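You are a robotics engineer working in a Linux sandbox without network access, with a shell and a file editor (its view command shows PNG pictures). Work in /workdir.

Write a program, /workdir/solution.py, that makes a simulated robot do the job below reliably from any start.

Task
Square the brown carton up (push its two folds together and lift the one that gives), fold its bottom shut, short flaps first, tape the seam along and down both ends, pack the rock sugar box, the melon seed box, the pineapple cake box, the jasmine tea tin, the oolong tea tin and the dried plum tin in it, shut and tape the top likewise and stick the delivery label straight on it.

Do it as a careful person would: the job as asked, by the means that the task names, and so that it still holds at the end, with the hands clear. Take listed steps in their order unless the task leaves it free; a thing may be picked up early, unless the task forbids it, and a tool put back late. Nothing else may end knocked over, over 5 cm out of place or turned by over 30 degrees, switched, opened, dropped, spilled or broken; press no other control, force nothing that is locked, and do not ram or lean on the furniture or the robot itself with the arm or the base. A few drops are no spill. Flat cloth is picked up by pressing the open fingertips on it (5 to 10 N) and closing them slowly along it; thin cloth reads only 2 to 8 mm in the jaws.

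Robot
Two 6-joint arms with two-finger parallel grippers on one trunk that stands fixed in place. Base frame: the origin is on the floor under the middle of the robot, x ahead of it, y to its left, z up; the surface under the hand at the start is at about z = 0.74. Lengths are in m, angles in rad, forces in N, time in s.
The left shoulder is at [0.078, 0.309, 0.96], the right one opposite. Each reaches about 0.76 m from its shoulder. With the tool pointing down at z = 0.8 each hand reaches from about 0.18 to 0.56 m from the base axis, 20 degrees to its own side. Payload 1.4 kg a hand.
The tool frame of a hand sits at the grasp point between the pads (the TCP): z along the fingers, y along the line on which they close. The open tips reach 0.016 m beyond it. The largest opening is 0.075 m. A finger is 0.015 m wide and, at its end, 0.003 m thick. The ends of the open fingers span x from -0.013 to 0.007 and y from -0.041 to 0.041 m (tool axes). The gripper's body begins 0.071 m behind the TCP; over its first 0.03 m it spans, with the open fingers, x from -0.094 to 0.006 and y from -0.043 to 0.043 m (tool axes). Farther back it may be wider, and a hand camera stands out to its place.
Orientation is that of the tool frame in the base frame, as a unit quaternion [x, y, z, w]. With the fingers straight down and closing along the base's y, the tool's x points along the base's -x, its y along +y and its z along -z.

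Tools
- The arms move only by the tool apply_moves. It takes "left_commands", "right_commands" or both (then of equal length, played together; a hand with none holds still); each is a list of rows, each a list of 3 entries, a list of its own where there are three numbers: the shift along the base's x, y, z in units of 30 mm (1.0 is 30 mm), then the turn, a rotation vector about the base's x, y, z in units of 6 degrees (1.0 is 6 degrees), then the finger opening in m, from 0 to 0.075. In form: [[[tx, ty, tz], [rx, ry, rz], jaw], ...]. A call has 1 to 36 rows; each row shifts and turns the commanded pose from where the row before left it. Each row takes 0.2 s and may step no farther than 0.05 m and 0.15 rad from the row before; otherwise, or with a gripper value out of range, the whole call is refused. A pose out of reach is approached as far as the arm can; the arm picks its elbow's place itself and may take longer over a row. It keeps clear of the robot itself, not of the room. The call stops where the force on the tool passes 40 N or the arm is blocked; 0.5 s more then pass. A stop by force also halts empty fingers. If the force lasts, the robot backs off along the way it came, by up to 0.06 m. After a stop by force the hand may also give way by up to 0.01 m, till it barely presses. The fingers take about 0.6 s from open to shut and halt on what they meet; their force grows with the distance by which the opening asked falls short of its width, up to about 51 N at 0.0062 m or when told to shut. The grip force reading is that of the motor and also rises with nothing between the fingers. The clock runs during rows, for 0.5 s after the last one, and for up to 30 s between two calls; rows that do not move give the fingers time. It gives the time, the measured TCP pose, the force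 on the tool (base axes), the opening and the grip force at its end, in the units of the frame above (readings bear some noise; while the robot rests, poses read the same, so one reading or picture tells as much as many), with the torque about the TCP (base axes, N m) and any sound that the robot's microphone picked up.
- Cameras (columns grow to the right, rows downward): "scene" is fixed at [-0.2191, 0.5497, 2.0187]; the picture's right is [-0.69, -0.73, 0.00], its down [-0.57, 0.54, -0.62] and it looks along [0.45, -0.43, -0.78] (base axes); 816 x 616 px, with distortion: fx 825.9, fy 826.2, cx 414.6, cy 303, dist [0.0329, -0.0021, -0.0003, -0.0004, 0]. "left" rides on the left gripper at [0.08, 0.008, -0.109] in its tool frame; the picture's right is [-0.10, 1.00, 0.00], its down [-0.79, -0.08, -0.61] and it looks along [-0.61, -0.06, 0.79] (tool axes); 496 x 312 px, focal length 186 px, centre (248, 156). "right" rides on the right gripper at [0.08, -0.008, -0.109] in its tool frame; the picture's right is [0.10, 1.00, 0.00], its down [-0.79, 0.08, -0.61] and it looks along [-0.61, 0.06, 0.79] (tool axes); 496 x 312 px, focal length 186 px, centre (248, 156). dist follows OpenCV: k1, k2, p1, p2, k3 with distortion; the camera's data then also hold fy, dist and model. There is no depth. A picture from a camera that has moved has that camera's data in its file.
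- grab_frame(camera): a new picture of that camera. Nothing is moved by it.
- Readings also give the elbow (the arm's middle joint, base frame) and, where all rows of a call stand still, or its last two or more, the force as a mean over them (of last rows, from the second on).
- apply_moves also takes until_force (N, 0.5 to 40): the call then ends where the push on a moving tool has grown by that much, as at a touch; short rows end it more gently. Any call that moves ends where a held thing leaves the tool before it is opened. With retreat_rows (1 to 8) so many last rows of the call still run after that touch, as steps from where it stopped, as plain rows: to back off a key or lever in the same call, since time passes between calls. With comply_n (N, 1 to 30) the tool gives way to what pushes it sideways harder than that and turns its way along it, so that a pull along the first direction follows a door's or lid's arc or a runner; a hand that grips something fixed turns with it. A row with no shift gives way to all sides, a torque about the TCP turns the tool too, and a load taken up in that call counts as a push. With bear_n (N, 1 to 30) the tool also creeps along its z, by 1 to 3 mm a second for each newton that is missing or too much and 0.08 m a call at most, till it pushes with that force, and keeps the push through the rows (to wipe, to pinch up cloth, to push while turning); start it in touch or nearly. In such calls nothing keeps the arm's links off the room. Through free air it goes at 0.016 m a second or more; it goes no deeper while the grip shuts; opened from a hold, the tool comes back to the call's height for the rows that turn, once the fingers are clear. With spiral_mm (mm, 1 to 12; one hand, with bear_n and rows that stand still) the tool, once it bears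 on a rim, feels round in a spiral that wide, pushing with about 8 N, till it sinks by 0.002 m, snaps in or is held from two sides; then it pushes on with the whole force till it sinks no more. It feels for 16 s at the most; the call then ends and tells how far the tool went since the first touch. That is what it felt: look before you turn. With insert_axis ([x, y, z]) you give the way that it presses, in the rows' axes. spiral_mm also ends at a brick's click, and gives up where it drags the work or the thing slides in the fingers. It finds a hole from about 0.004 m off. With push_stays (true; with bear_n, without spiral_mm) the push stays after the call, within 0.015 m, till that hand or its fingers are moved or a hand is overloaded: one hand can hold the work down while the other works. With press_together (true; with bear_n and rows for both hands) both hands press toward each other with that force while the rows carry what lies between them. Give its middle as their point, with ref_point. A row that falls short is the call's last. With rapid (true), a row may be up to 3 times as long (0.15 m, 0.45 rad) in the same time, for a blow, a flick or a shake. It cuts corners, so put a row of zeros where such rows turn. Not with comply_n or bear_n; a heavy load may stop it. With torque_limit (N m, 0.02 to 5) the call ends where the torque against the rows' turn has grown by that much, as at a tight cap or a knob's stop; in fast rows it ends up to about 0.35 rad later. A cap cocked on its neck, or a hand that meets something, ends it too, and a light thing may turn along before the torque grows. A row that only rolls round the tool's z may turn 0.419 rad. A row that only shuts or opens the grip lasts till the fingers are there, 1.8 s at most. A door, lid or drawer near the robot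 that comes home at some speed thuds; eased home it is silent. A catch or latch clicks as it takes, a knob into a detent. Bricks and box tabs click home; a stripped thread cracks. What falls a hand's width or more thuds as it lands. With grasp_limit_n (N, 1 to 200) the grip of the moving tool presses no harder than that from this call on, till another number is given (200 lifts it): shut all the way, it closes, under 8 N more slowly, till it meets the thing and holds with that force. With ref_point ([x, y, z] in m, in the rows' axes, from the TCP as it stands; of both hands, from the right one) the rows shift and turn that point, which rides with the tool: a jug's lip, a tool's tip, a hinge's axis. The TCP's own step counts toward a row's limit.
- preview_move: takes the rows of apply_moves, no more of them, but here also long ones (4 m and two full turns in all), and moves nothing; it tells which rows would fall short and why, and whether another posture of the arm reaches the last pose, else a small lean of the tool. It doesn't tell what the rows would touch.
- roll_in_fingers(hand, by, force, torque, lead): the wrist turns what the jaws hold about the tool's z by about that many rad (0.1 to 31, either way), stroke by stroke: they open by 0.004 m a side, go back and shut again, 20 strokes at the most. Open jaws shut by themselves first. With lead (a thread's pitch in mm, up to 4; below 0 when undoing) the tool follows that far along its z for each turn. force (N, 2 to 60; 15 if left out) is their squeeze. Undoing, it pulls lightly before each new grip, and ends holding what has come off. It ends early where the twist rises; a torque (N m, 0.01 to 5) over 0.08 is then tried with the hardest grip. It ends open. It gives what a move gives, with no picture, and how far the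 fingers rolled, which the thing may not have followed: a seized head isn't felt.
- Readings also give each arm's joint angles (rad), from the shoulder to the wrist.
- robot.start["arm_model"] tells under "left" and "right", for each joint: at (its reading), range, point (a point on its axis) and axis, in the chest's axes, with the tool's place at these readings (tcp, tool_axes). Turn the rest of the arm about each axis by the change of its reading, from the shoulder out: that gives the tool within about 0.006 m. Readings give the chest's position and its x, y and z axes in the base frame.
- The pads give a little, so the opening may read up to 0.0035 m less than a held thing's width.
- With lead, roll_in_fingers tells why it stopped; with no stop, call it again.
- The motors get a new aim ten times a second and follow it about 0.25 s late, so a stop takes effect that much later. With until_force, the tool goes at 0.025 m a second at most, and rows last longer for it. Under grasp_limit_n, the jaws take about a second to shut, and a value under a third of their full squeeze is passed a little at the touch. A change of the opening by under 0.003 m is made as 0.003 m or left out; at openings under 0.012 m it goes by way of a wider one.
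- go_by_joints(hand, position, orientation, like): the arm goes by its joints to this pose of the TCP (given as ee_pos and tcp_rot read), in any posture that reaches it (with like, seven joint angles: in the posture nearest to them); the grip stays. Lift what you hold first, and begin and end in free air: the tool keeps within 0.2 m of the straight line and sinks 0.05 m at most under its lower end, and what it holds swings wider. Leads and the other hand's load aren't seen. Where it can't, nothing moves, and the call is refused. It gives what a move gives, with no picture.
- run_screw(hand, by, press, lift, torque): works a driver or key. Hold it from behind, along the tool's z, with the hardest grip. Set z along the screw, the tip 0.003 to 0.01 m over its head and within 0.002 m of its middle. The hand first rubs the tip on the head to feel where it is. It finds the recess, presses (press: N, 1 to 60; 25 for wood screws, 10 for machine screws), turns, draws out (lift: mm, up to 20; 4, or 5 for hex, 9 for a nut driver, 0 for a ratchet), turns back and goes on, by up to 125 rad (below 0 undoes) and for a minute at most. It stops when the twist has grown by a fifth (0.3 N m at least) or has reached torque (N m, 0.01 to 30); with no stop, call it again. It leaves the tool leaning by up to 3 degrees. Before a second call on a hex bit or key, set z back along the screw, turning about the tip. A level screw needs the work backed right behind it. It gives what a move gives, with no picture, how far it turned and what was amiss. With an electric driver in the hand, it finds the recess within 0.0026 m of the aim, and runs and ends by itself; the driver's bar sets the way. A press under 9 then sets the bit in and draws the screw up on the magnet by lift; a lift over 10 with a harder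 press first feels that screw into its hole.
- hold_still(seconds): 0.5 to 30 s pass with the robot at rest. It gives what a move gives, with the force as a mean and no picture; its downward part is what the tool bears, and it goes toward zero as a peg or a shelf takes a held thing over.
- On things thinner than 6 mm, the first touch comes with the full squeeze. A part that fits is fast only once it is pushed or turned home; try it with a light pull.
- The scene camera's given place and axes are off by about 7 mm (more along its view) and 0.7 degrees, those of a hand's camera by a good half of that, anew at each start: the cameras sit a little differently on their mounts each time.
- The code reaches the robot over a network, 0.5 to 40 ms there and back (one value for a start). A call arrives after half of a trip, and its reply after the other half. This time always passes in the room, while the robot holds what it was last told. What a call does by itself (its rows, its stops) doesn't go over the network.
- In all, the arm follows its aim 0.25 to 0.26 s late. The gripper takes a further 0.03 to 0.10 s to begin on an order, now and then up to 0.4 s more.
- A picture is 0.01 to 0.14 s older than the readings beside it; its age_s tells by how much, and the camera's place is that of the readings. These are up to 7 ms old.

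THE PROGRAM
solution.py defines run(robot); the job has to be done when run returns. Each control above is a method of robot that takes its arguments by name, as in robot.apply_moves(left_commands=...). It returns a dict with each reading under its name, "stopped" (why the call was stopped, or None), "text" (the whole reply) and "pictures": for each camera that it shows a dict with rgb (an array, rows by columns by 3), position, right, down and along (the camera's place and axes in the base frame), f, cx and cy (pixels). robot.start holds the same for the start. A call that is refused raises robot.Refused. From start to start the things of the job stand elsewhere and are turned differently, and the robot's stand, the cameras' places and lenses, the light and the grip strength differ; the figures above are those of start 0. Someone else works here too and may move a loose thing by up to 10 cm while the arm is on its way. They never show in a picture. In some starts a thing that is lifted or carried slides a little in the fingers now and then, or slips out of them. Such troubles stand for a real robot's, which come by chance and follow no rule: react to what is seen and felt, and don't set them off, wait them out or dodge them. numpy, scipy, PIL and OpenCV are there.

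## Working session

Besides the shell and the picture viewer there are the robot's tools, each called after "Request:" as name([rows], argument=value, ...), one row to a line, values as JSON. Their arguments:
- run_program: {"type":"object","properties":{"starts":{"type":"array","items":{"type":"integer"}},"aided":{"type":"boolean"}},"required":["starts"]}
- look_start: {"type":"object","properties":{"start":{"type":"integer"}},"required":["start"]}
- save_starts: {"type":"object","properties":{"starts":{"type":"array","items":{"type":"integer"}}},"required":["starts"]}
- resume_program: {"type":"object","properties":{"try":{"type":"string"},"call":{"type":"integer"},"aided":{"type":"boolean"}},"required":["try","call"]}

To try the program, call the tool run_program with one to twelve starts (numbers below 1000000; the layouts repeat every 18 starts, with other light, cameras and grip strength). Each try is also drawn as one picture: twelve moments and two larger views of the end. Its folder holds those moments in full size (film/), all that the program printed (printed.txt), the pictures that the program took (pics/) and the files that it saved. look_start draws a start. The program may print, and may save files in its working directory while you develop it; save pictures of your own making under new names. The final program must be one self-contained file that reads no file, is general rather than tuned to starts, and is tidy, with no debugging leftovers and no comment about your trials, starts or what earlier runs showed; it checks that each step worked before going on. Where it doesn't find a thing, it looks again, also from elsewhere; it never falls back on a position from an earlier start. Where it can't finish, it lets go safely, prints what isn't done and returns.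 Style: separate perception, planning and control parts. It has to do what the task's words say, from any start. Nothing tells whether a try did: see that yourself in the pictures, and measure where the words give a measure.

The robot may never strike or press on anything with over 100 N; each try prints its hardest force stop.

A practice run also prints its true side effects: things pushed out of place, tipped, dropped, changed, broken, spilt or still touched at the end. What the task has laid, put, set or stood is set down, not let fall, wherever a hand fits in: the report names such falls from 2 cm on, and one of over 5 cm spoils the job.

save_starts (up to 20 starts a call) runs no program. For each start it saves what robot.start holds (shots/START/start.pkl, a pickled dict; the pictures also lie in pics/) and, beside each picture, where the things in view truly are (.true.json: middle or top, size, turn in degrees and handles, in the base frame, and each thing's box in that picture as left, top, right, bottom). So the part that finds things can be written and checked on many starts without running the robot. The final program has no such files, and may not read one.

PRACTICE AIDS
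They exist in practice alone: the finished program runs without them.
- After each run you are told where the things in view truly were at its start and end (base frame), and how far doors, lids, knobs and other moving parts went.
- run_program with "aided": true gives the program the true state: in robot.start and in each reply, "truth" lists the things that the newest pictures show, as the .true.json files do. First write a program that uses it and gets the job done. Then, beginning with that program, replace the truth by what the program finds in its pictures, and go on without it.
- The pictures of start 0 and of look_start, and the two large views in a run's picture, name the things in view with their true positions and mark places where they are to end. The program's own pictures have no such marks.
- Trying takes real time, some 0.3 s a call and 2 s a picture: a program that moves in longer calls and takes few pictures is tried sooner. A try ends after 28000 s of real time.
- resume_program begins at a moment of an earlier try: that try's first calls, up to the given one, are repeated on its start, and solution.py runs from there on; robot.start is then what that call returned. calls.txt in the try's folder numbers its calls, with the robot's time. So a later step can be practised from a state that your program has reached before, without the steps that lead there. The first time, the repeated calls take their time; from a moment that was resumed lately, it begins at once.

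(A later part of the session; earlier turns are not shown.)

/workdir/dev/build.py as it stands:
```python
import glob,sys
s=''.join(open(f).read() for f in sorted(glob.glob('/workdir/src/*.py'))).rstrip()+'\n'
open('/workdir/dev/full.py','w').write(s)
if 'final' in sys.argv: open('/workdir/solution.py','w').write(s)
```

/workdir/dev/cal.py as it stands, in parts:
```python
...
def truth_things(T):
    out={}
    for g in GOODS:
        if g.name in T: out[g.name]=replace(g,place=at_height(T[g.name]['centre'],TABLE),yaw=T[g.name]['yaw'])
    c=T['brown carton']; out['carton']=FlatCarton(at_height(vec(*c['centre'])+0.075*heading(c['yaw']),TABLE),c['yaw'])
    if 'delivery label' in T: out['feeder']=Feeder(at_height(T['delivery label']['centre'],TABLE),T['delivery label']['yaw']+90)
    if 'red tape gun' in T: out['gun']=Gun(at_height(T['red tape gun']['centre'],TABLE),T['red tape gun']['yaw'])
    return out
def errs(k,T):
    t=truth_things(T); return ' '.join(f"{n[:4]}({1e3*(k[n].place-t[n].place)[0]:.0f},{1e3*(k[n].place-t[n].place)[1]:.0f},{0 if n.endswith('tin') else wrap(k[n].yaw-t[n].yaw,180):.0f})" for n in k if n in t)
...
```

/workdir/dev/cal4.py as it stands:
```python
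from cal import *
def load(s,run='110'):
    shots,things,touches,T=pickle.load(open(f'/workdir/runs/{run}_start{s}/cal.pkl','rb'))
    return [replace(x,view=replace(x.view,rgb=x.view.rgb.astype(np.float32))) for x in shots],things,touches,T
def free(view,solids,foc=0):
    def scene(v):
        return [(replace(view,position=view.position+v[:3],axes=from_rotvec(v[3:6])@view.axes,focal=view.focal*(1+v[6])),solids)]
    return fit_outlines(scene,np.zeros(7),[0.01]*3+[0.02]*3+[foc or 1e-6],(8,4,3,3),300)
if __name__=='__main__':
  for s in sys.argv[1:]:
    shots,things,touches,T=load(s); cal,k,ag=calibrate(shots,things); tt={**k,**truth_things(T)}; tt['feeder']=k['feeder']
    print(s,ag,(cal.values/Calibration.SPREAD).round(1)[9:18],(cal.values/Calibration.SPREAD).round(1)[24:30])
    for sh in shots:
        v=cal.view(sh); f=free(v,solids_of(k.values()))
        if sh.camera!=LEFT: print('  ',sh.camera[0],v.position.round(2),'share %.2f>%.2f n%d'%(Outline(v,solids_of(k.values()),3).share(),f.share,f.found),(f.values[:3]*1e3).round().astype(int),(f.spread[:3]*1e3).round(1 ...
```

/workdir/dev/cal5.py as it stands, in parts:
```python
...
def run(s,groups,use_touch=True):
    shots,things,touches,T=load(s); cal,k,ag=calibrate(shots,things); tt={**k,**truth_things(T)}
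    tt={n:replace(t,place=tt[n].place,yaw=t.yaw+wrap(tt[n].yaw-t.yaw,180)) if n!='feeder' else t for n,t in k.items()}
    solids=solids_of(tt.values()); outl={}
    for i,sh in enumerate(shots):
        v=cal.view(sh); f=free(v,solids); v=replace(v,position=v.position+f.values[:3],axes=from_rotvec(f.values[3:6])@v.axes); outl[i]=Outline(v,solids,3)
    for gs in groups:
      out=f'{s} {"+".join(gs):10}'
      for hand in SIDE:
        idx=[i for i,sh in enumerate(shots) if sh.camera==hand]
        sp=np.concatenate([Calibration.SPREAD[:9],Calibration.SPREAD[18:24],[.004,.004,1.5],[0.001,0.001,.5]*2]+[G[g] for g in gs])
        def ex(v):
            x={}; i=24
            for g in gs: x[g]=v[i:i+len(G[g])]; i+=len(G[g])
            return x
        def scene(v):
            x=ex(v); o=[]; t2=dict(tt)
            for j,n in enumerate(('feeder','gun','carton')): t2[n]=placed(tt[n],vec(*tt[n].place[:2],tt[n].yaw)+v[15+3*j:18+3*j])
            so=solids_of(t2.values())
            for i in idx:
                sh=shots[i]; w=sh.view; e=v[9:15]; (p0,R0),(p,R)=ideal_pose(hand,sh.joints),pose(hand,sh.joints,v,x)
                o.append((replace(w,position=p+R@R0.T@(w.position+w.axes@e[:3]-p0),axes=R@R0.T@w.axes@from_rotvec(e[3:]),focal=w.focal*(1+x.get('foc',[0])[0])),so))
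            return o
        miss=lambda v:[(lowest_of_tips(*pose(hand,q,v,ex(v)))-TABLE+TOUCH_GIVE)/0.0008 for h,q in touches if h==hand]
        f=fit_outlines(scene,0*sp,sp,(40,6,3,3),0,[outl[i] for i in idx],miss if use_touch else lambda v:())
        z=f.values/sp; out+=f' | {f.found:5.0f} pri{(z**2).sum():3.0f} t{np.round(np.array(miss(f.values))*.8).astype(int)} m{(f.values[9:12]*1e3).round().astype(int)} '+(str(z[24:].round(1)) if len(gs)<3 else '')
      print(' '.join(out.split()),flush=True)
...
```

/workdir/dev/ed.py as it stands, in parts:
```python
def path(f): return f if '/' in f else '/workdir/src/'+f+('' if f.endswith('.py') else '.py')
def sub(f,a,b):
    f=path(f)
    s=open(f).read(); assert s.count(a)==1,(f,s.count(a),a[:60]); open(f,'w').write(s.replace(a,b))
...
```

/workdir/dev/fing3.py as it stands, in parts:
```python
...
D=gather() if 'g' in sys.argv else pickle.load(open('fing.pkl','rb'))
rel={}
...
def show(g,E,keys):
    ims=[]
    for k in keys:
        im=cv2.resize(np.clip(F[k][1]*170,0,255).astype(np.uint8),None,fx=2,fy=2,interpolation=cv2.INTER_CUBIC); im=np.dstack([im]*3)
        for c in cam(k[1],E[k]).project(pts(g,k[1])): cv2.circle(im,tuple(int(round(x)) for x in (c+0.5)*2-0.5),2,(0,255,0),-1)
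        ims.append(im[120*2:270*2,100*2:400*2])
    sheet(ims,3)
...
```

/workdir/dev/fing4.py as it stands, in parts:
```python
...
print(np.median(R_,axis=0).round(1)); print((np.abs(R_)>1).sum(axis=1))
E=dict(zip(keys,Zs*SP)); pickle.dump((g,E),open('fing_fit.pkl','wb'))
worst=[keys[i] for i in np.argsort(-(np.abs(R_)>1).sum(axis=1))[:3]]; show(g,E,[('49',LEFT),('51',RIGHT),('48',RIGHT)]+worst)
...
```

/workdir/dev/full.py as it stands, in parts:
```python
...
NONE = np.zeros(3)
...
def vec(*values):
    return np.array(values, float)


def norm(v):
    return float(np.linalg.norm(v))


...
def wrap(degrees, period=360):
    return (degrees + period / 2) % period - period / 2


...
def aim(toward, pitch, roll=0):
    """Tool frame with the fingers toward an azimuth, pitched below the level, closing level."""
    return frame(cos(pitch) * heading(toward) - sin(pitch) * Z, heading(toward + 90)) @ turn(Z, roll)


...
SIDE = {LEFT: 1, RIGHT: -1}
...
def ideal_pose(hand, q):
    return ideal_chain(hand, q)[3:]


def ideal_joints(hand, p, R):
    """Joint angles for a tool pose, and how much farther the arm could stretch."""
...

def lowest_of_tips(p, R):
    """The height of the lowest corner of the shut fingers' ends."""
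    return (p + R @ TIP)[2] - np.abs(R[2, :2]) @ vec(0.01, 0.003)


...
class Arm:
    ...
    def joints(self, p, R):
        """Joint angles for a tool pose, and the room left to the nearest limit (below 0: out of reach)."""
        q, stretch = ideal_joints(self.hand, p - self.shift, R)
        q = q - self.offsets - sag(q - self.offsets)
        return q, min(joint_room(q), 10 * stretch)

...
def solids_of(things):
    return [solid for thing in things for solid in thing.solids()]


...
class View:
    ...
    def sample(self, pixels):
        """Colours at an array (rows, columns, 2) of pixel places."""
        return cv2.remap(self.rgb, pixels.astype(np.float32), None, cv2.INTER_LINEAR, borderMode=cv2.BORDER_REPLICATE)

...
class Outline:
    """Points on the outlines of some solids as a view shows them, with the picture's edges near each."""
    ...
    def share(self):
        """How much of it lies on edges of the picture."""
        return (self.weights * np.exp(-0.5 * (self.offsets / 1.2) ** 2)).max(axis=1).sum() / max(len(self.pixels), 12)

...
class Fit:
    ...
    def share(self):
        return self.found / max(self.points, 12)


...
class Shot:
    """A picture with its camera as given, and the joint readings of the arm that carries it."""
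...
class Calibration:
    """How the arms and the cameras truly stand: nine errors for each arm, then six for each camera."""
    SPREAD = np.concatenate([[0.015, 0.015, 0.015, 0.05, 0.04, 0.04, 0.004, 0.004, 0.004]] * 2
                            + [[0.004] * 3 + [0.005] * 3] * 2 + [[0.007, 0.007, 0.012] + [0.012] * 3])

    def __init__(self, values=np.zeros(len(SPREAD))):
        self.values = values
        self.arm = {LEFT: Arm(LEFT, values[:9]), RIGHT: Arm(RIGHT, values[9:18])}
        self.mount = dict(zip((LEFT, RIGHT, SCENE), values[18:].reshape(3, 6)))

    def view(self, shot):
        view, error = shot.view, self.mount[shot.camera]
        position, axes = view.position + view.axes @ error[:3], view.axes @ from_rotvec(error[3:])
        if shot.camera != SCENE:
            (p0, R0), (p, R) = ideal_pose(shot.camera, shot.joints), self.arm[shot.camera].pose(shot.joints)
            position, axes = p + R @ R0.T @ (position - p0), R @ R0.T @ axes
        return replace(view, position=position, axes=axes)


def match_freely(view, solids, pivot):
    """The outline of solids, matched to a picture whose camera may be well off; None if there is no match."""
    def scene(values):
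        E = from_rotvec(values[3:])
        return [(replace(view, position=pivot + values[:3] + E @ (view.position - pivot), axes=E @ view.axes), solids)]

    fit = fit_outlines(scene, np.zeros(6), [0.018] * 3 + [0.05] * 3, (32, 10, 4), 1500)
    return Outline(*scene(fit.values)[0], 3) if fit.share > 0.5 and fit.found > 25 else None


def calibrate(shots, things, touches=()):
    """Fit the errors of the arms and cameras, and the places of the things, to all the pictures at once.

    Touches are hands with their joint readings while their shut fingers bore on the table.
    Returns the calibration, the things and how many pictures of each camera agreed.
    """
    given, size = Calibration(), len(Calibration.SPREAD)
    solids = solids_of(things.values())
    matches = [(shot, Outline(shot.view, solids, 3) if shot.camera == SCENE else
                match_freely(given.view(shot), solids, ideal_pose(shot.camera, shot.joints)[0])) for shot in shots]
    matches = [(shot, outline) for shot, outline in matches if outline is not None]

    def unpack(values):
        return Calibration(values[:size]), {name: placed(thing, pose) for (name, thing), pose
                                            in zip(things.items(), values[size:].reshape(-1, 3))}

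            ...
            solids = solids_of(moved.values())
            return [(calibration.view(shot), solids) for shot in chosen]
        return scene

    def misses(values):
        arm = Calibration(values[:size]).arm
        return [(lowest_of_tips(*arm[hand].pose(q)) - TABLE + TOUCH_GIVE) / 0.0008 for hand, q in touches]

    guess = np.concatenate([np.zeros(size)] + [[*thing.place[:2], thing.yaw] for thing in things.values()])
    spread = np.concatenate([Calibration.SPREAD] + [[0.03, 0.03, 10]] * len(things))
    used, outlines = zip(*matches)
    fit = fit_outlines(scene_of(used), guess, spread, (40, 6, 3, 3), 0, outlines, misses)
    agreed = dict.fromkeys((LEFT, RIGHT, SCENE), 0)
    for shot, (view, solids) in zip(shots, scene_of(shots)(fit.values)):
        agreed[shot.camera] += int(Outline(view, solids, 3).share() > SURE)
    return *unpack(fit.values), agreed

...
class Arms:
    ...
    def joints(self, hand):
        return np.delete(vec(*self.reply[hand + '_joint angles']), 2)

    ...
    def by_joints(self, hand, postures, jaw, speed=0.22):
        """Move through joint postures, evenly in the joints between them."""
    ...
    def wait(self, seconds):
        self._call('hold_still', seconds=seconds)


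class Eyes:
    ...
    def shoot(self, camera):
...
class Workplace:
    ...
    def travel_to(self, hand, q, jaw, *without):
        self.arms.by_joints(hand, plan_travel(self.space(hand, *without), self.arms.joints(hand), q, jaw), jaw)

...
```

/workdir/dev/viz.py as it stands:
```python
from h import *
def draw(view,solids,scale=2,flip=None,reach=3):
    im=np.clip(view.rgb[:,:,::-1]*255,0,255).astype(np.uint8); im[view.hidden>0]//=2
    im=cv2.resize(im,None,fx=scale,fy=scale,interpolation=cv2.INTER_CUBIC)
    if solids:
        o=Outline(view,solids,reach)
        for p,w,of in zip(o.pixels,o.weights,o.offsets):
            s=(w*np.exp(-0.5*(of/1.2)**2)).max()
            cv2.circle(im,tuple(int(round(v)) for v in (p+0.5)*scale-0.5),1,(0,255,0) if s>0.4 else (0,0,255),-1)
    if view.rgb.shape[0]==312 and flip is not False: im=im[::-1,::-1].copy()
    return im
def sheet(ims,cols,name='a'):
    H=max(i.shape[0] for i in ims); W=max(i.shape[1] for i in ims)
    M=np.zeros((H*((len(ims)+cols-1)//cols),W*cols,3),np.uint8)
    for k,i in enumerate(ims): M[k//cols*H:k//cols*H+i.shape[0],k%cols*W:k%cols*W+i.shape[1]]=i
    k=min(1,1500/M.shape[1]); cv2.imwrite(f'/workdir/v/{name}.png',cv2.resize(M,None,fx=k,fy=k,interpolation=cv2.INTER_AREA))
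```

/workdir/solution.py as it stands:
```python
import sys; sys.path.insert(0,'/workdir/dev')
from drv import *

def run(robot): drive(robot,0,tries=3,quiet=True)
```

View /workdir/v/a.png

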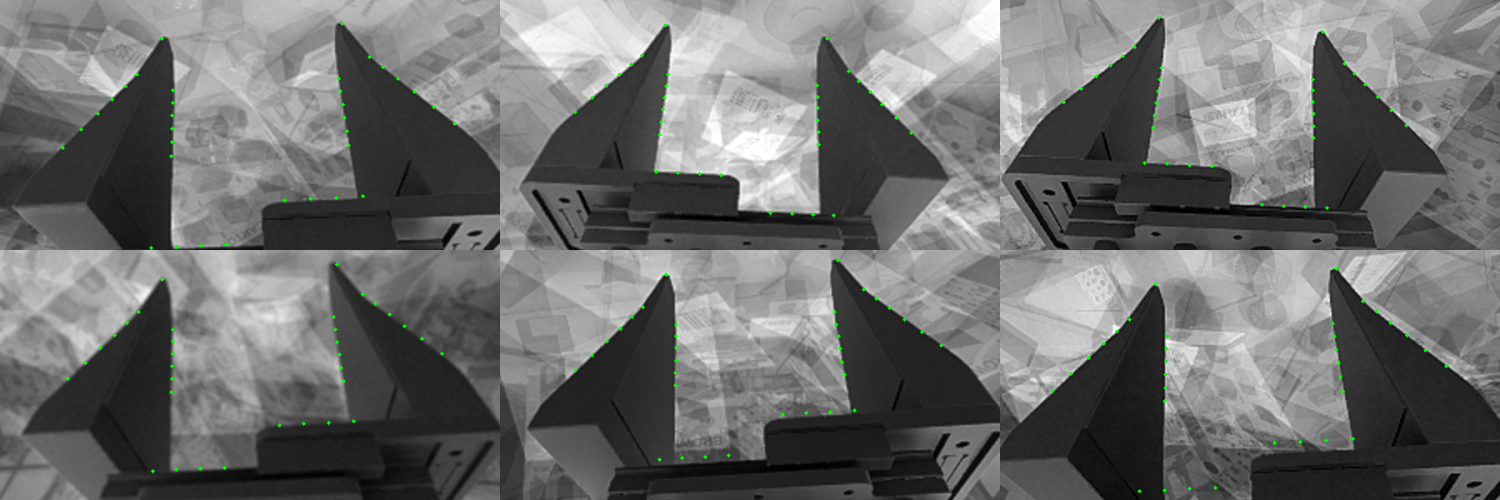

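```bash
cd /workdir/dev && cat ed.py && cat > /tmp/e.py <<'EOF'
import sys; sys.path.insert(0,'/workdir/dev')
from ed import *
sub('d_wfind','''def match_freely(''','''def mount_shift(shots):
    """How far a hand's camera sits from its given place, by the outline of the open fingers in all its pictures."""
    view, s = shots[0].view, SIDE[shots[0].camera]
    light = np.mean([shot.view.rgb.mean(axis=2) for shot in shots], axis=0)
    edges = np.linspace(GRIPPER_EDGES[:, 0], GRIPPER_EDGES[:, 1], 9).reshape(-1, 3) * vec(1, s, 1)
    poses = [(*ideal_pose(shot.camera, shot.joints), shot.view) for shot in shots]
    local = np.mean([(p + edges @ R.T - seen.position) @ seen.axes for p, R, seen in poses], axis=0)
    pixels = (local[:, :2] / local[:, 2:]).reshape(9, -1, 2)
    along = np.tile(pixels[-1] - pixels[0], (9, 1))
    outward = s * along[:, ::-1] * vec(1, -1) / np.linalg.norm(along, axis=1, keepdims=True)
    shift, grid = NONE, np.array(list(itertools.product(range(-7, 8), range(-7, 8), range(-11, 12))))
    for step, blur in ((0.0015, 2.5), (0.0003, 1.0)):
        moved = local - (shift + step * grid)[:, None]
        pixels = moved[..., :2] / moved[..., 2:] * view.focal + view.centre
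        blurred = replace(view, rgb=cv2.GaussianBlur(light, (0, 0), blur))
        contrast = blurred.sample(pixels + blur * outward) - blurred.sample(pixels - blur * outward)
        shift = shift + step * grid[np.sqrt(np.maximum(contrast, 0)).sum(axis=1).argmax()]
    return shift


def match_freely(''')
sub('b_arm','''

def lowest_of_tips(''','''# The outline of the open left gripper, from left to right as its camera sees it; the right one is its mirror image.
GRIPPER_EDGES = np.array([[[4.1 + 2.6, -57.4, -44], [4.1, -45.4, -8]], [[-14.8, -37.5, 2], [-30.7, -37.5, -22]],
                          [[-6.8, -22, -67.7], [-6.8, -8, -67.7]], [[0.7, 8, -60.5], [0.7, 22, -60.5]],
                          [[-30.7, 37.5, -22], [-14.8, 37.5, 2]], [[4.1, 45.4, -8], [6.7, 57.4, -44]]]) / 1000


def lowest_of_tips(''')
sub('b_arm','4.1 + 2.6','6.7')
EOF
python3 /tmp/e.py && python3 build.py && cat > fing5.py <<'EOF'
from fing3 import *
g,E=pickle.load(open('fing_fit.pkl','rb')); out={}
for k,(L,f) in D.items():
    hand=k[1]; q=ideal_joints(hand,vec(.38,0,.9),aim(0,70))[0]; p,R=ideal_pose(hand,q); v=rel[hand]
    shots=[Shot(hand,replace(v,rgb=np.dstack([l.astype(np.float32)]*3),position=p+R@v.position,axes=R@v.axes),q) for l in L]
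    out[k]=mount_shift(shots)
d=np.array([out[k]-E[k][:3] for k in D])*1e3; o=np.array(list(out.values()))*1e3
print('mean',o.mean(axis=0),'sd',o.std(axis=0),'diff',np.median(d,axis=0),np.median(np.abs(d),axis=0)); 
keys=list(D); bad=[keys[i] for i in np.argsort(-np.abs(d).max(axis=1))[:6]]; print([(k,((out[k]-E[k][:3])*1e3).round(1)) for k in bad])
show(g,{k:np.r_[out[k],0,0,0] for k in out},bad)
EOF
export OMP_NUM_THREADS=1; time python3 fing5.py
```

```text
def path(f): return f if '/' in f else '/workdir/src/'+f+('' if f.endswith('.py') else '.py')
def sub(f,a,b):
    f=path(f)
    s=open(f).read(); assert s.count(a)==1,(f,s.count(a),a[:60]); open(f,'w').write(s.replace(a,b))
def cut(f,a,z,b):
    """replace from the start of a up to the start of z (end of file if z is None)"""
    f=path(f)
    s=open(f).read(); assert s.count(a)==1,(f,s.count(a),a[:60]); i=s.index(a); j=len(s) if z is None else s.index(z,i+1); open(f,'w').write(s[:i]+b+s[j:])
mean [-0.1839  0.2565  0.1742] sd [2.3538 2.3993 4.8981] diff [ 0.008  -0.0095  0.1046] [0.1446 0.1067 0.1575]
[(('41', 'left'), array([-0.1, -1.2,  3.6])), (('33', 'left'), array([-0.4, -1.4,  3.3])), (('32', 'left'), array([ 0. , -0.5,  1.7])), (('39', 'right'), array([-0.6, -0.1,  0.8])), (('19', 'left'), array([-0.3,  0. ,  0.7])), (('26', 'left'), array([ 0.1, -0. ,  0.7]))]
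real	0m5.342s
user	0m4.775s
sys	0m0.718s
```

View /workdir/v/a.png

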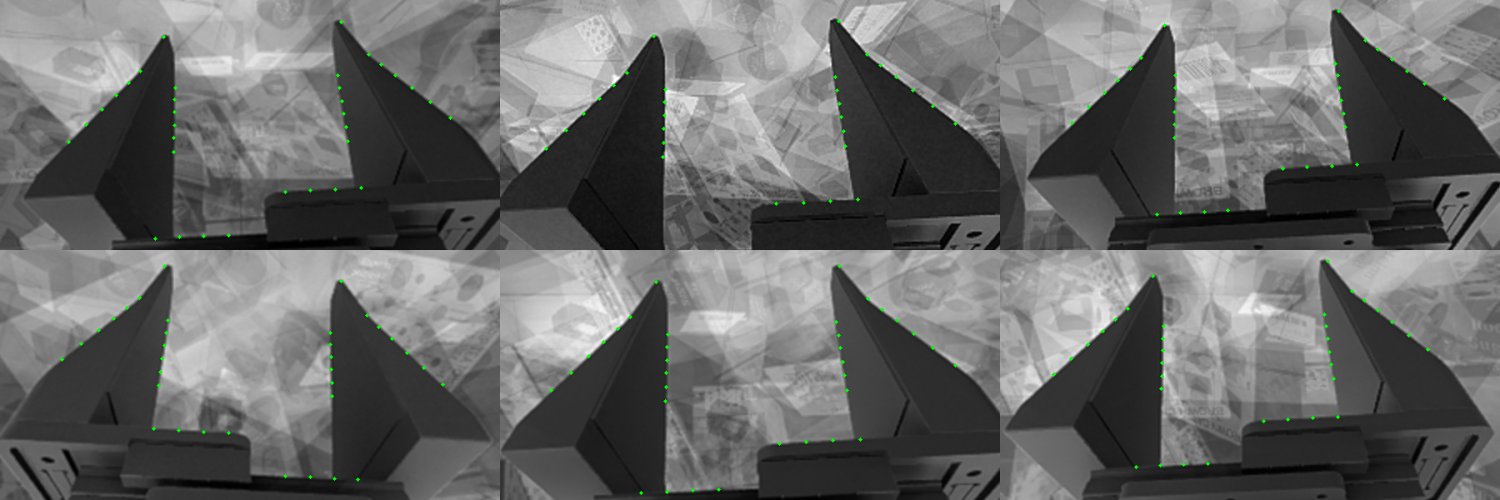

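```bash
cd /workdir/dev && cat > /tmp/e.py <<'EOF'
import sys; sys.path.insert(0,'/workdir/dev')
from ed import *
sub('d_wfind','[[0.004] * 3 + [0.005] * 3] * 2','[[0.0006, 0.0006, 0.001] + [0.004] * 3] * 2')
sub('d_wfind','''    given, size = Calibration(), len(Calibration.SPREAD)
''','''    given, size = Calibration(np.zeros_like(Calibration.SPREAD)), len(Calibration.SPREAD)
    for hand in SIDE:
        given.mount[hand][:3] = mount_shift([shot for shot in shots if shot.camera == hand])
''')
sub('d_wfind','''np.concatenate([np.zeros(size)] + [[*thing''','''np.concatenate([given.values] + [[*thing''')
sub('/workdir/dev/cal5.py',"e=v[9:15];","e=v[9:15]+np.r_[ms,0,0,0];")
sub('/workdir/dev/cal5.py',"        sp=np.conc","        ms=mount_shift([shots[i] for i in idx])\n        sp=np.conc")
EOF
python3 /tmp/e.py && python3 build.py && export OMP_NUM_THREADS=1; time python3 cal5.py -,tilt,gain,sag,link,j5,tilt+gain 48 49 50 51 52 53 | sort -s -k1,1
```

```text
48 | 1252 pri 16 t[1 2] m[0 1 0] [] | 747 pri 18 t[0 1] m[ 0 -1 0] []
48 tilt | 1256 pri 15 t[1 1] m[0 1 1] [ 0.1 -0.3] | 771 pri 18 t[1 0] m[ 0 -1 1] [ 0.4 -0.7]
48 gain | 1262 pri 14 t[0 1] m[ 0 1 -1] [-0.3 -0.3 0.1 0.3 -0. -0. ] | 875 pri 55 t[ 2 -2] m[-1 -1 0] [0. 0.7 3. 4.7 0.4 0.1]
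48 sag | 1259 pri 17 t[1 1] m[ 0 1 -1] [-0.4 0.1 -1.2] | 823 pri 75 t[4 1] m[0 0 0] [-2.2 -1.9 -7.2]
48 link | 1264 pri 18 t[0 1] m[ 0 1 -1] [ 0.1 -0.5 0.3 0. ] | 803 pri 55 t[3 1] m[-1 -1 0] [ 1.2 0.4 5. -0.5]
48 j5 | 1250 pri 15 t[1 2] m[0 1 0] [ 0. -0.2] | 760 pri 16 t[-1 0] m[-1 -1 0] [-0.5 -0. ]
48 tilt+gain | 1267 pri 10 t[0 0] m[0 0 0] [-0.1 -0.8 -0.2 -0.1 0.2 0.3 -0.5 -0. ] | 876 pri 56 t[ 1 -1] m[-1 0 0] [-0.2 -0.7 -0.1 0.4 3. 4.6 0.3 0. ]
49 | 1086 pri 19 t[ 0 -1 -1] m[ 0 1 -1] [] | 755 pri 13 t[ 0 0 -1] m[ 1 0 -1] []
49 tilt | 1095 pri 18 t[ 0 -1 -1] m[ 0 0 -1] [0.5 0.3] | 768 pri 9 t[ 1 0 -1] m[ 0 0 -1] [-0.1 -0.5]
49 gain | 1116 pri 15 t[0 0 0] m[0 0 0] [ 0.1 -0.1 0.3 0.4 -0.1 0. ] | 798 pri 15 t[1 0 0] m[ 0 0 -1] [ 0.1 -0.4 0.1 0.1 -0.9 0. ]
49 sag | 1112 pri 16 t[0 0 0] m[0 0 0] [-1. 0.2 -0.4] | 785 pri 16 t[ 0 -1 -1] m[ 0 0 -1] [-1.1 0.7 -0.8]
49 link | 1105 pri 19 t[ 0 0 -1] m[0 0 0] [ 0.6 0.4 0.4 -0.3] | 796 pri 20 t[ 1 -1 -1] m[ 0 0 -1] [0.8 0. 1.8 0.9]
49 j5 | 1097 pri 16 t[ 0 0 -1] m[0 0 0] [0.4 0. ] | 787 pri 15 t[ 1 -1 0] m[0 0 1] [ 1. -0.6]
49 tilt+gain | 1124 pri 15 t[ 1 0 -1] m[0 0 0] [ 0.3 -0.2 0. -0.2 0.2 0.3 -0.2 -0. ] | 817 pri 13 t[ 1 0 -1] m[0 0 0] [ 0.1 -0.8 0.3 -0.3 0.3 0.3 -1.3 0.1]
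50 | 1059 pri 19 t[ 0 -1 1] m[1 0 0] [] | 763 pri 17 t[ 0 -2 -4] m[ 0 0 -1] []
50 tilt | 1062 pri 22 t[ 0 -1 1] m[1 0 0] [0.5 0.3] | 768 pri 18 t[-1 -2 -2] m[ 0 0 -2] [-0.4 0.1]
50 gain | 1093 pri 18 t[ 0 -1 1] m[1 0 0] [ 0. -0.1 0.4 0.4 0.5 0. ] | 804 pri 26 t[ 0 0 -1] m[ 0 0 -2] [ 0.4 -1.1 -0.8 -0.6 -0.3 -0.1]
50 sag | 1087 pri 18 t[ 0 -1 1] m[1 0 0] [-1. 0.2 0.5] | 777 pri 23 t[-1 -1 -3] m[ 0 0 -1] [-0.4 1.3 1.7]
50 link | 1083 pri 24 t[-1 -1 1] m[1 0 1] [ 0.8 0.4 -0.1 -0.3] | 789 pri 21 t[ 0 -1 -3] m[0 0 0] [-0.5 0.5 -2. 0.9]
50 j5 | 1060 pri 19 t[ 0 -1 1] m[1 0 0] [-0. -0.1] | 772 pri 24 t[ 0 -2 -3] m[ 0 -1 -1] [ 0.8 -0.3]
50 tilt+gain | 1093 pri 18 t[ 0 -1 1] m[0 0 0] [ 0.3 -0. -0.1 -0.2 0.5 0.5 0.5 -0. ] | 810 pri 22 t[-1 0 0] m[ 0 0 -1] [-0.2 -0.4 0.3 -1.2 -0.5 -0.2 -0.2 -0.2]
51 | 1070 pri 26 t[0 0 0] m[0 0 1] [] | 831 pri 36 t[ 0 -1 0] m[ 0 -1 -4] []
51 tilt | 1087 pri 25 t[ 0 0 -1] m[0 0 1] [ 0.4 -0.7] | 931 pri 21 t[ 1 0 -2] m[-1 0 -1] [0.8 0.2]
51 gain | 1091 pri 28 t[ 1 0 -1] m[0 0 0] [-0. 0.1 0.5 0.7 0.2 0.1] | 845 pri 34 t[ 0 -1 0] m[ 0 -1 -2] [-0.2 0.5 0.1 -0.3 -1.3 0.1]
51 sag | 1074 pri 26 t[0 1 0] m[0 0 1] [-0.5 -0.3 -0.3] | 834 pri 38 t[ 1 -1 0] m[ 0 0 -4] [-0. 0.2 -0.6]
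51 link | 1081 pri 27 t[0 0 0] m[0 0 1] [ 0.6 -0.3 0.3 0.1] | 832 pri 36 t[ 0 -1 0] m[ 0 -1 -4] [ 0.8 -0.6 0.4 0. ]
51 j5 | 1076 pri 26 t[0 0 0] m[0 0 1] [-0.1 0.1] | 844 pri 34 t[ 1 -1 1] m[ 0 -1 -3] [0.8 0.6]
51 tilt+gain | 1129 pri 29 t[ 1 0 -1] m[ 0 -1 1] [ 0.2 -1.1 -0. 0.1 0.7 0.6 -0.2 0. ] | 951 pri 18 t[ 1 0 -1] m[ 0 -1 0] [ 0.8 -0.6 0.1 -0.2 0.1 0. -1.1 -0. ]
52 | 1136 pri 17 t[-1 0 0] m[ 0 1 -1] [] | 895 pri 15 t[-1 -1 1] m[-1 0 0] []
52 tilt | 1151 pri 15 t[ 0 0 -1] m[0 0 0] [ 0.8 -0.2] | 910 pri 16 t[1 0 0] m[-1 0 1] [0.3 0.4]
52 gain | 1183 pri 16 t[1 1 2] m[ 1 0 -1] [ 0.4 -1.2 -0.7 -0.5 0.3 0.1] | 900 pri 17 t[ 0 -1 1] m[-1 -1 0] [-0.1 -0.1 0.4 0.7 -0.1 -0.2]
52 sag | 1169 pri 26 t[1 1 1] m[0 0 0] [-0.8 2.9 0.9] | 895 pri 16 t[-1 -1 1] m[-1 0 0] [-0.4 0.2 -0.4]
52 link | 1175 pri 23 t[-1 1 1] m[ 0 -1 0] [-2.1 1.7 -1.3 0.2] | 911 pri 19 t[-1 -1 1] m[-1 -1 1] [ 0.1 0.5 0.6 -0.5]
52 j5 | 1141 pri 17 t[0 0 0] m[0 1 0] [0.2 0.4] | 891 pri 14 t[-1 -1 1] m[-1 0 0] [ 0.2 -0. ]
52 tilt+gain | 1203 pri 17 t[1 1 0] m[ 1 0 -1] [ 0.7 -0.2 0.4 -1.1 -0.8 -0.5 0.6 0.1] | 922 pri 14 t[ 1 0 -1] m[-1 0 0] [ 0.3 -0.1 -0.1 -0.3 0.3 0.6 0.2 -0.1]
53 | 1059 pri 17 t[-1 1 0] m[ 0 1 -2] [] | 825 pri 26 t[ 0 0 -3] m[ 0 0 -1] []
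53 tilt | 1127 pri 20 t[0 0 0] m[ 0 0 -2] [ 0.8 -0.5] | 842 pri 27 t[ 0 0 -1] m[ 0 -1 0] [-0.7 0.1]
53 gain | 1097 pri 21 t[1 1 0] m[-1 0 -2] [-0.1 -0.8 0.3 0.6 0.4 0. ] | 846 pri 33 t[ 3 0 -2] m[0 0 0] [ 0.2 -0.2 1.1 1.9 -0. 0.1]
53 sag | 1085 pri 18 t[0 2 1] m[ 0 0 -2] [-1.2 0.8 0. ] | 827 pri 30 t[ 2 1 -2] m[ 0 0 -1] [-1.6 0.5 -1.7]
53 link | 1093 pri 22 t[0 1 0] m[ 0 0 -2] [ 0.5 0.7 0.4 -0.8] | 862 pri 41 t[ 2 1 -1] m[ 0 -1 0] [-0.9 2.1 1.6 0.8]
53 j5 | 1066 pri 19 t[-1 1 0] m[-1 1 -1] [ 0.1 -0.5] | 842 pri 26 t[ 1 1 -2] m[0 0 0] [ 0.3 -0.8]
53 tilt+gain | 1146 pri 16 t[0 0 0] m[ 0 -1 -1] [ 0.3 -0.9 -0.1 0. 0.6 0.3 -0.3 -0. ] | 871 pri 26 t[ 3 -1 -1] m[0 0 0] [-0.6 -0.4 0. -0.9 0.6 1.7 0.1 -0. ]
real	0m46.707s
user	1m31.186s
sys	0m0.384s
```

```bash
cd /workdir/dev && cat > cal6.py <<'EOF'
from cal4 import *
from viz import *
s=sys.argv[1]; hand=sys.argv[2]
shots,things,touches,T=load(s); cal,k,ag=calibrate(shots,things,touches); print(errs(k,T))
tt={**k,**truth_things(T)}; tt={n:replace(t,place=tt[n].place,yaw=t.yaw+wrap(tt[n].yaw-t.yaw,180)) if n!='feeder' else t for n,t in k.items()}
ims=[]
for sh in shots:
    if sh.camera!=hand: continue
    v=cal.view(sh); so=solids_of(tt.values()); f=free(v,so); ims.append(draw(v,so,1))
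    print('share %.2f>%.2f n%d'%(Outline(v,so,3).share(),f.share,f.found),(f.values[:3]*1e3).round().astype(int),(f.spread[:3]*1e3).round(1),np.degrees(f.values[3:6]).round(1),np.degrees(sh.joints).round().astype(int),'pitch',round(np.degrees(sh.joints[1:4].sum())-90))
print(np.degrees(cal.arm[hand].offsets).round(1)); sheet(ims,3)
EOF
export OMP_NUM_THREADS=1; python3 cal6.py 48 right
```

```text
Traceback (most recent call last):
  File "/workdir/dev/cal6.py", line 4, in <module>
    shots,things,touches,T=load(s); cal,k,ag=calibrate(shots,things,touches); print(errs(k,T))
                           ~~~~^^^
TypeError: load() missing 1 required positional argument: 'path'
```

View /workdir/v/a.png

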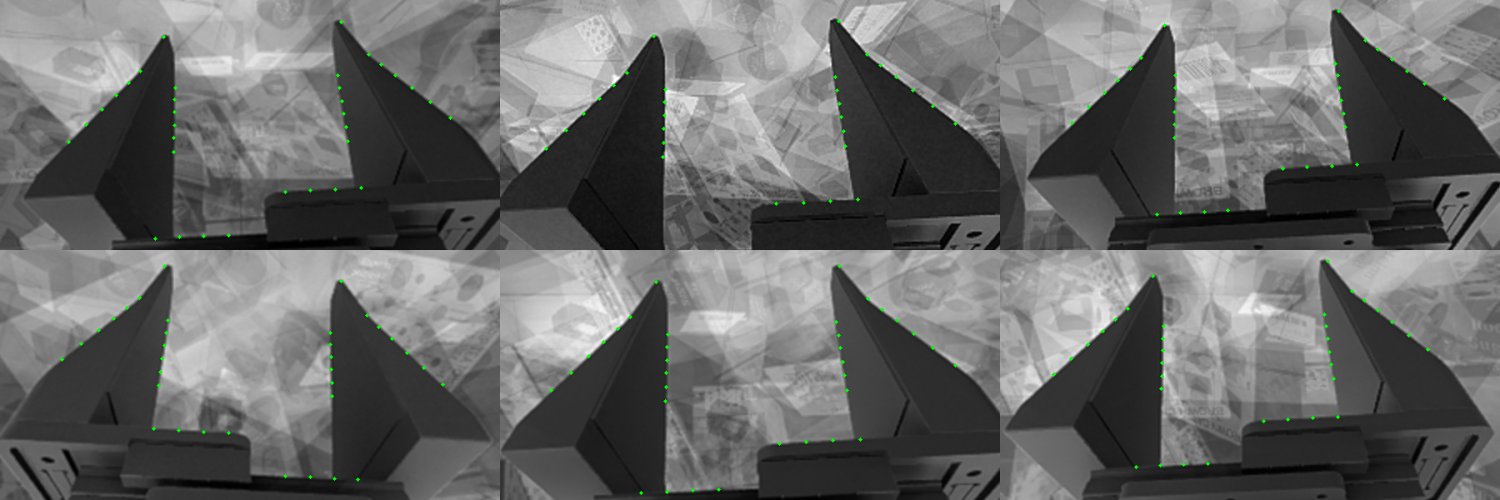

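```bash
cd /workdir/dev && sed -i 's/from viz import \*/from viz import draw,sheet/' cal6.py && export OMP_NUM_THREADS=1; python3 cal6.py 48 right
```

```text
cart(-3,-2,0) gun(-1,1,1) feed(-3,1,0) rock(-4,1,-0) melo(-4,1,-0) pine(-3,-0,-0) jasm(-3,1,0) oolo(-4,1,0) drie(-2,1,0)
share 0.75>0.89 n111 [ 3 -1 -1] [2.5 2.5 1.6] [ 0.1 -0.2 -1.1] [-21  45  64  55  89  86] pitch 74
share 0.66>0.87 n43 [ 0 -3 -8] [5.2 3.1 2.7] [ 0.9 -0.5 -0.2] [  4  28  93  43  91 -86] pitch 74
share 0.62>0.73 n132 [ 0 -1 -2] [1.4 0.7 1.8] [ 0.8  0.2 -0.2] [-41  52  46  75  56 -38] pitch 84
share 0.62>0.83 n174 [ 2  4 -4] [1.  0.9 1.2] [-0.4 -0.5 -0.3] [34 57 39 67 89 43] pitch 73
share 0.62>0.81 n133 [ 7 -2  3] [1.6 1.7 1.8] [0.7 0.8 0. ] [ 24  17 107  19  90  90] pitch 54
share 0.71>0.85 n170 [ 2  5 -2] [1.4 1.8 2.1] [-0.3 -0.3 -0.4] [ 52  23  97  32 114 -49] pitch 63
share 0.15>0.81 n134 [ 2  7 10] [2.5 1.6 1.7] [-0.6 -1.2 -0.6] [ 34  58  38  55  68 -81] pitch 61
[ 0.4 -1.6 -1.6 -0.8  0.9 -1.8]
```

```bash
cd /workdir/runs/110_start48 && for f in $(ls pics/*_right.json | head -8); do python3 -c "import json,sys; print('$f',json.load(open('$f')).get('age_s'))"; done; sed -n 18,36p calls.txt | cut -c1-150; cat /workdir/dev/tp.py | head -20; grep -n "def wload" -A22 /workdir/dev/h.py; cat /workdir/dev/go.sh
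```

```text
pics/000_right.json 0.038
pics/026_right.json 0.02
pics/029_right.json 0.032
pics/031_right.json 0.037
pics/034_right.json 0.044
pics/036_right.json 0.024
pics/039_right.json 0.02
pics/041_right.json 0.036
18 39.8 s apply_moves
19 43.3 s apply_moves
20 43.3 s grab_frame
21 49.7 s apply_moves
22 49.7 s grab_frame
23 53.1 s apply_moves
24 53.1 s grab_frame
25 58.4 s apply_moves
26 58.4 s grab_frame
27 60.7 s apply_moves
28 60.8 s grab_frame
29 66.2 s apply_moves
30 66.2 s grab_frame
31 68.0 s apply_moves
32 68.0 s grab_frame
33 73.6 s apply_moves
34 83.0 s apply_moves
35 85.1 s apply_moves
36 86.8 s apply_moves
"""taping experiments"""
from drv import *
import viz
def gun_pose(p,R): return p - R @ TAPING_GRIP.R.T @ TAPING_GRIP.p, R @ TAPING_GRIP.R.T
def prep(w,a):
    w.fold_long_flaps()
    planner = w.planner('carton', 'gun'); planner.loads = {LEFT: None, RIGHT: TAPING_GRIP.load()}
    w.make_room(lambda c: [(taping_on(c), c),(taping_off(c), c.with_flaps(**SHUT))], TAPING_PLACE, -46, 18, 0.45, planner)
def cc(c,p): return np.round(np.array([-(p-c.top())@c.along,(p-c.top())@c.across,(p-c.top())[2]])*1e3).astype(int)
def rol(p,R): g,G=gun_pose(p,R); return g+G@GUN_ROLLER,round(np.degrees(np.arctan2(-G[2,0],1e-9+np.hypot(*G[:2,0]))))
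def trace(w,pics=()):
    a=w.arms; follow=a.follow; n=[0]; w.shots=[]
    def f(speed=0.1,rows=1,**chains):
        for ws in zip(*chains.values()):
            k=len(a.sounds); follow(speed,rows,**{h:[x] for h,x in zip(chains,ws)}); c=w.carton; s=''
            for h,x in zip(chains,ws):
                if h==RIGHT: (p,r),(p0,r0)=rol(*a.pose(h)),rol(x.p,x.R); s+=f' R{cc(c,p0)}{r0} e{cc(c,p)-cc(c,p0)}{r-r0}'
                else: s+=f' L{cc(c,x.p+x.R@TIP)} e{cc(c,a.tip(h))-cc(c,x.p+x.R@TIP)}'
                F=a.force(h); s+=f' F{np.round([-F@c.along,F@c.across,F[2]]).astype(int)}'
            print(n[0],' '.join(s.split()),''.join(x.split('heard')[1][:12] for x in a.sounds[k:]))
42:def wload(robot,path,cls=None):
43-    d=pickle.load(open('/workdir/runs/'+path+'.pkl','rb')); cls=cls or getattr(full,'Job',Workplace); w=cls.__new__(cls)
44-    w.arms=Arms(Rec(robot,d['n'],d['T'])); w.eyes=Eyes(w.arms); w.eyes.adopt(d['cal']); w.eyes.gains=d['gains']; w.arms.command=d['command']; w.arms.load=d['load']; w.__dict__.update(d['d']); w.fixtures=w.table.blocks(); w.v=type('V',(),d['v'])
45-    return w
46-def fake(things,cal=None,table=None,fixtures=None,q=None):
47-    """offline workplace with arms at given joints"""
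48-    class R: pass
49-    r=R(); r.start={}; q=q or {h:PARKED for h in SIDE}
50-    for h in SIDE:
51-        p,M=ideal_pose(h,q[h]); r.start.update({h+'_ee_pos':p,h+'_tcp_rot':Rotation.from_matrix(M).as_quat(),h+'_joint angles':np.insert(q[h],2,0),h+'_width':OPEN})
52-    w=Job.__new__(Job); w.arms=Arms(r); w.eyes=Eyes(w.arms); w.eyes.adopt(cal or Calibration()); w.things=dict(things); w.table=table; w.fixtures=fixtures if fixtures is not None else table.blocks(); w.parked=q; w.packed=[]
53-    return w
54-def oload(path):
55-    d=pickle.load(open('/workdir/runs/'+path+'.pkl','rb')); w=fake(d['d']['things'],d['cal'],d['d']['table'],q=d['d']['parked']); w.__dict__.update(d['d']); w.parked={h:np.minimum(q,[PARKED[0],9,9,9,9,9]) for h,q in w.parked.items()}; w.T=d['T']; w.fixtures=w.table.blocks(); return w
56-def why(space,w,fingers=True):
57-    q,room=space.arm.joints(w.p,w.R); b=space.arm.balls(q,w.jaw,space.load)[0 if fingers else TIP_BALLS:-4]
58-    g=box_distance((b[None,:,:3]-space.middles[:,None])@space.axes,space.halves[:,None],space.rounds)-b[:,3]; i,j=np.unravel_index(g.argmin(),g.shape)
59-    return f'room {room:.2f} q {np.degrees(q).round()} clr {space.clearance(q,w.jaw,fingers):.3f} block {space.middles[i]} {g.min():.3f} ball {j-len(b)} table {(b[:,2]-b[:,3]).min()-TABLE:.3f}'
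60-import traceback
61-def watch(w):
62-    """keep every view with the things as then believed"""
63-    w.eyes.seen=[]; shoot=w.eyes.shoot
64-    def sh(c):
#!/bin/bash
# go.sh "python args of drive"  -> writes solution.py
cd /workdir; python3 dev/build.py
cat > solution.py <<F
import sys; sys.path.insert(0,'/workdir/dev')
from drv import *
$2
def run(robot): drive(robot,$1)
F
python3 -c "import solution"
```

```bash
cd /workdir && cat >> dev/tp.py <<'EOF'
def play(w,a):
    from cal4 import free
    so=solids_of(w.things.values())
    def shot(tag):
        sh=w.eyes.shoot(RIGHT); v=w.eyes.calibration.view(sh); f=free(v,so)
        print(tag,np.degrees(sh.joints).round(1),'%.2f'%f.share,(f.values[:3]*1e3).round().astype(int),np.degrees(f.values[3:6]).round(1))
    for q in np.radians([(34,57,39,67,89,43),(34,58,38,55,68,-81)]):
        w.travel_to(RIGHT,q,OPEN); shot('now '); a.wait(1.5); shot('wait')
        for d in ([1,0,0,0,0,0],[0,-1,0,0,0,0],[0,0,1,0,0,0],[0,0,0,1,0,0],[0,0,0,0,1,1]):
            for s in (1,-1):
                d=np.array(d); a.by_joints(RIGHT,[a.joints(RIGHT),q+0.08*s*d,q],OPEN,0.1); shot(str(s*d).replace(' ',''))
EOF
dev/go.sh "[play],'110_start48/0'" "from tp import *"
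```

```text
(no output)
```

Request:
resume_program(try="110_start48", call=47, aided=true)

```text
start 48: the program ran to its end; ended at 164 s after 48 calls; force stops 0; side effects: none; picture: runs/111_start48/film.png
truly, at the start (base frame, m): rock sugar box middle [0.392, 0.275, 0.758], turned 57.0 degrees; brown carton inside top [0.455, -0.052, 0.818], turned -85.0 degrees; melon seed box middle [0.502, 0.233, 0.759], turned 36.0 degrees; pineapple cake box middle [0.499, 0.132, 0.755], turned -41.0 degrees; jasmine tea tin middle [0.632, 0.176, 0.76], turned -52.0 degrees; oolong tea tin middle [0.77, 0.181, 0.76], turned 44.0 degrees; dried plum tin middle [0.687, 0.26, 0.757], turned -84.0 degrees; delivery label middle [0.74, 0.022, 0.815], turned -88.0 degrees; brown carton front bottom flap middle [0.411, -0.055, 0.742], turned to 0.0 degrees (shut 90.0, open 0.0); brown carton left bottom flap middle [0.412, -0.02, 0.748], turned to 0.0 degrees (shut 90.0, open 0.0); brown carton back bottom flap middle [0.423, -0.205, 0.751], turned to 0.0 degrees (shut 90.0, open 0.0); brown carton left wall middle [0.497, -0.013, 0.748], turned to 2.0 degrees (shut 90.0, open 0.0); brown carton back wall middle [0.512, -0.198, 0.751], turned to 178.0 degrees (shut 90.0, open 0.0); brown carton left top flap middle [0.582, -0.007, 0.748], turned to 0.0 degrees (shut 90.0, open 0.0); brown carton front top flap middle [0.588, -0.041, 0.742], turned to 0.0 degrees (shut 90.0, open 0.0); brown carton back top flap middle [0.6, -0.191, 0.751], turned to 0.0 degrees (shut 90.0, open 0.0)
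truly, at the end (base frame, m): rock sugar box middle [0.392, 0.275, 0.758], turned 57.0 degrees; brown carton inside top [0.455, -0.052, 0.818], turned -85.0 degrees; melon seed box middle [0.502, 0.233, 0.759], turned 36.0 degrees; pineapple cake box middle [0.499, 0.132, 0.755], turned -41.0 degrees; jasmine tea tin middle [0.632, 0.176, 0.76], turned -52.0 degrees; oolong tea tin middle [0.77, 0.181, 0.76], turned 44.0 degrees; dried plum tin middle [0.687, 0.26, 0.757], turned -84.0 degrees; delivery label middle [0.74, 0.022, 0.815], turned -88.0 degrees; brown carton left top flap middle [0.582, -0.007, 0.748], turned to 0.0 degrees (shut 90.0, open 0.0); brown carton left wall middle [0.497, -0.013, 0.748], turned to 2.0 degrees (shut 90.0, open 0.0); brown carton front top flap middle [0.588, -0.041, 0.742], turned to 0.0 degrees (shut 90.0, open 0.0); brown carton left bottom flap middle [0.412, -0.02, 0.748], turned to 0.0 degrees (shut 90.0, open 0.0); brown carton front bottom flap middle [0.411, -0.055, 0.742], turned to 0.0 degrees (shut 90.0, open 0.0); label feeder middle [0.766, 0.023, 0.777], turned -88.0 degrees; brown carton back top flap middle [0.6, -0.191, 0.751], turned to 0.0 degrees (shut 90.0, open 0.0); brown carton back wall middle [0.512, -0.198, 0.751], turned to 178.0 degrees (shut 90.0, open 0.0)
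truly, parts that move: brown carton front bottom flap turns from 90 (shut) to 0 (open) degrees: 0 at the start, 0 to 0 on the way, 0 at the end; brown carton left bottom flap turns from 90 (shut) to 0 (open) degrees: 0 at the start, 0 to 0 on the way, 0 at the end; brown carton back bottom flap turns from 90 (shut) to 0 (open) degrees: 0 at the start, 0 to 0 on the way, 0 at the end; brown carton left wall turns from 90 (shut) to 0 (open) degrees: 2 at the start, 2 to 2 on the way, 2 at the end; brown carton back wall turns from 90 (shut) to 0 (open) degrees: 178 at the start, 178 to 178 on the way, 178 at the end; brown carton left top flap turns from 90 (shut) to 0 (open) degrees: 0 at the start, 0 to 0 on the way, 0 at the end; brown carton front top flap turns from 90 (shut) to 0 (open) degrees: 0 at the start, 0 to 0 on the way, 0 at the end; brown carton back top flap turns from 90 (shut) to 0 (open) degrees: 0 at the start, 0 to 0 on the way, 0 at the end
now  [34.  56.5 39.7 67.  89.1 42.6] 0.84 [-1  2 -1] [-0.1 -0.5 -0.2]
wait [34.1 56.5 39.7 67.  89.1 42.7] 0.84 [ 0  1 -1] [-0.  -0.4 -0.2]
[100000] [34.1 57.  39.2 66.8 89.  43.1] 0.84 [-1  3 -1] [-0.1 -0.5 -0.2]
[-100000] [33.8 57.1 38.8 67.1 89.  43. ] 0.84 [ 0  1 -1] [-0.  -0.5 -0.3]
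[0-10000] [33.9 56.5 39.1 66.9 89.  43. ] 0.84 [ 0  1 -1] [-0.1 -0.4 -0.4]
[010000] [34.  57.7 38.5 67.2 89.  43. ] 0.85 [ 1  1 -2] [-0.1 -0.2 -0.4]
[001000] [34.  57.4 39.6 66.8 89.  43.1] 0.84 [ 0  0 -1] [-0.1 -0.3 -0.3]
[00-1000] [33.9 56.9 38.8 66.7 88.9 43.1] 0.83 [ 1  1 -1] [-0.1 -0.5 -0.3]
[000100] [33.9 56.7 39.9 66.4 89.  43.1] 0.82 [ 0  2 -1] [-0.1 -0.4 -0.3]
[000-100] [33.8 56.9 39.3 66.7 89.1 43.1] 0.84 [ 0  2 -1] [-0.1 -0.4 -0.2]
[000011] [33.9 57.2 38.9 67.1 89.3 43.6] 0.83 [ 0  1 -1] [-0.  -0.5 -0.4]
[0000-1-1] [33.9 57.  39.3 66.9 88.7 42.6] 0.83 [ 0  1 -1] [-0.  -0.5 -0.2]
now  [ 33.9  57.8  38.2  55.3  68.1 -80.8] 0.80 [-2  5  5] [-1.3 -0.4 -0.3]
wait [ 33.9  57.7  38.2  55.3  68.1 -80.8] 0.81 [-2  4  4] [-1.1 -0.4 -0.3]
[100000] [ 34.1  57.9  38.8  54.2  68.  -80.9] 0.81 [-3  5  4] [-1.1 -0.4 -0.2]
[-100000] [ 33.9  58.2  37.5  55.5  68.  -80.9] 0.82 [-1  4  5] [-1.3 -0.4 -0.3]
[0-10000] [ 34.   57.   38.7  54.4  68.  -80.9] 0.80 [-1  3  5] [-0.9 -0.4 -0.4]
[010000] [ 34.   58.4  38.5  54.8  68.  -80.8] 0.82 [-1  4  5] [-1.2 -0.4 -0.2]
[001000] [ 33.9  58.4  38.6  55.   68.  -80.8] 0.83 [-2  3  4] [-1.1 -0.4 -0.3]
[00-1000] [ 33.8  57.8  38.   54.6  68.  -81. ] 0.82 [-2  5  5] [-1.3 -0.4 -0.2]
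[000100] [ 33.9  58.   38.2  55.   67.8 -80.9] 0.82 [-2  5  4] [-1.3 -0.3 -0.2]
[000-100] [ 33.8  58.2  38.2  54.4  67.8 -81. ] 0.83 [-1  5  5] [-1.1 -0.3 -0.2]
[000011] [ 33.9  58.1  37.9  55.1  68.  -80.6] 0.80 [-2  4  5] [-1.1 -0.4 -0.3]
[0000-1-1] [ 33.8  58.   38.   55.   67.6 -81. ] 0.82 [-2  6  5] [-1.2 -0.3 -0.1]
play  call 95 cpu 6 [500 -48 742] y-85 t0 sh2 B 0 -0 0 0 T 0 -0 0 0
DONE recovered at []
```

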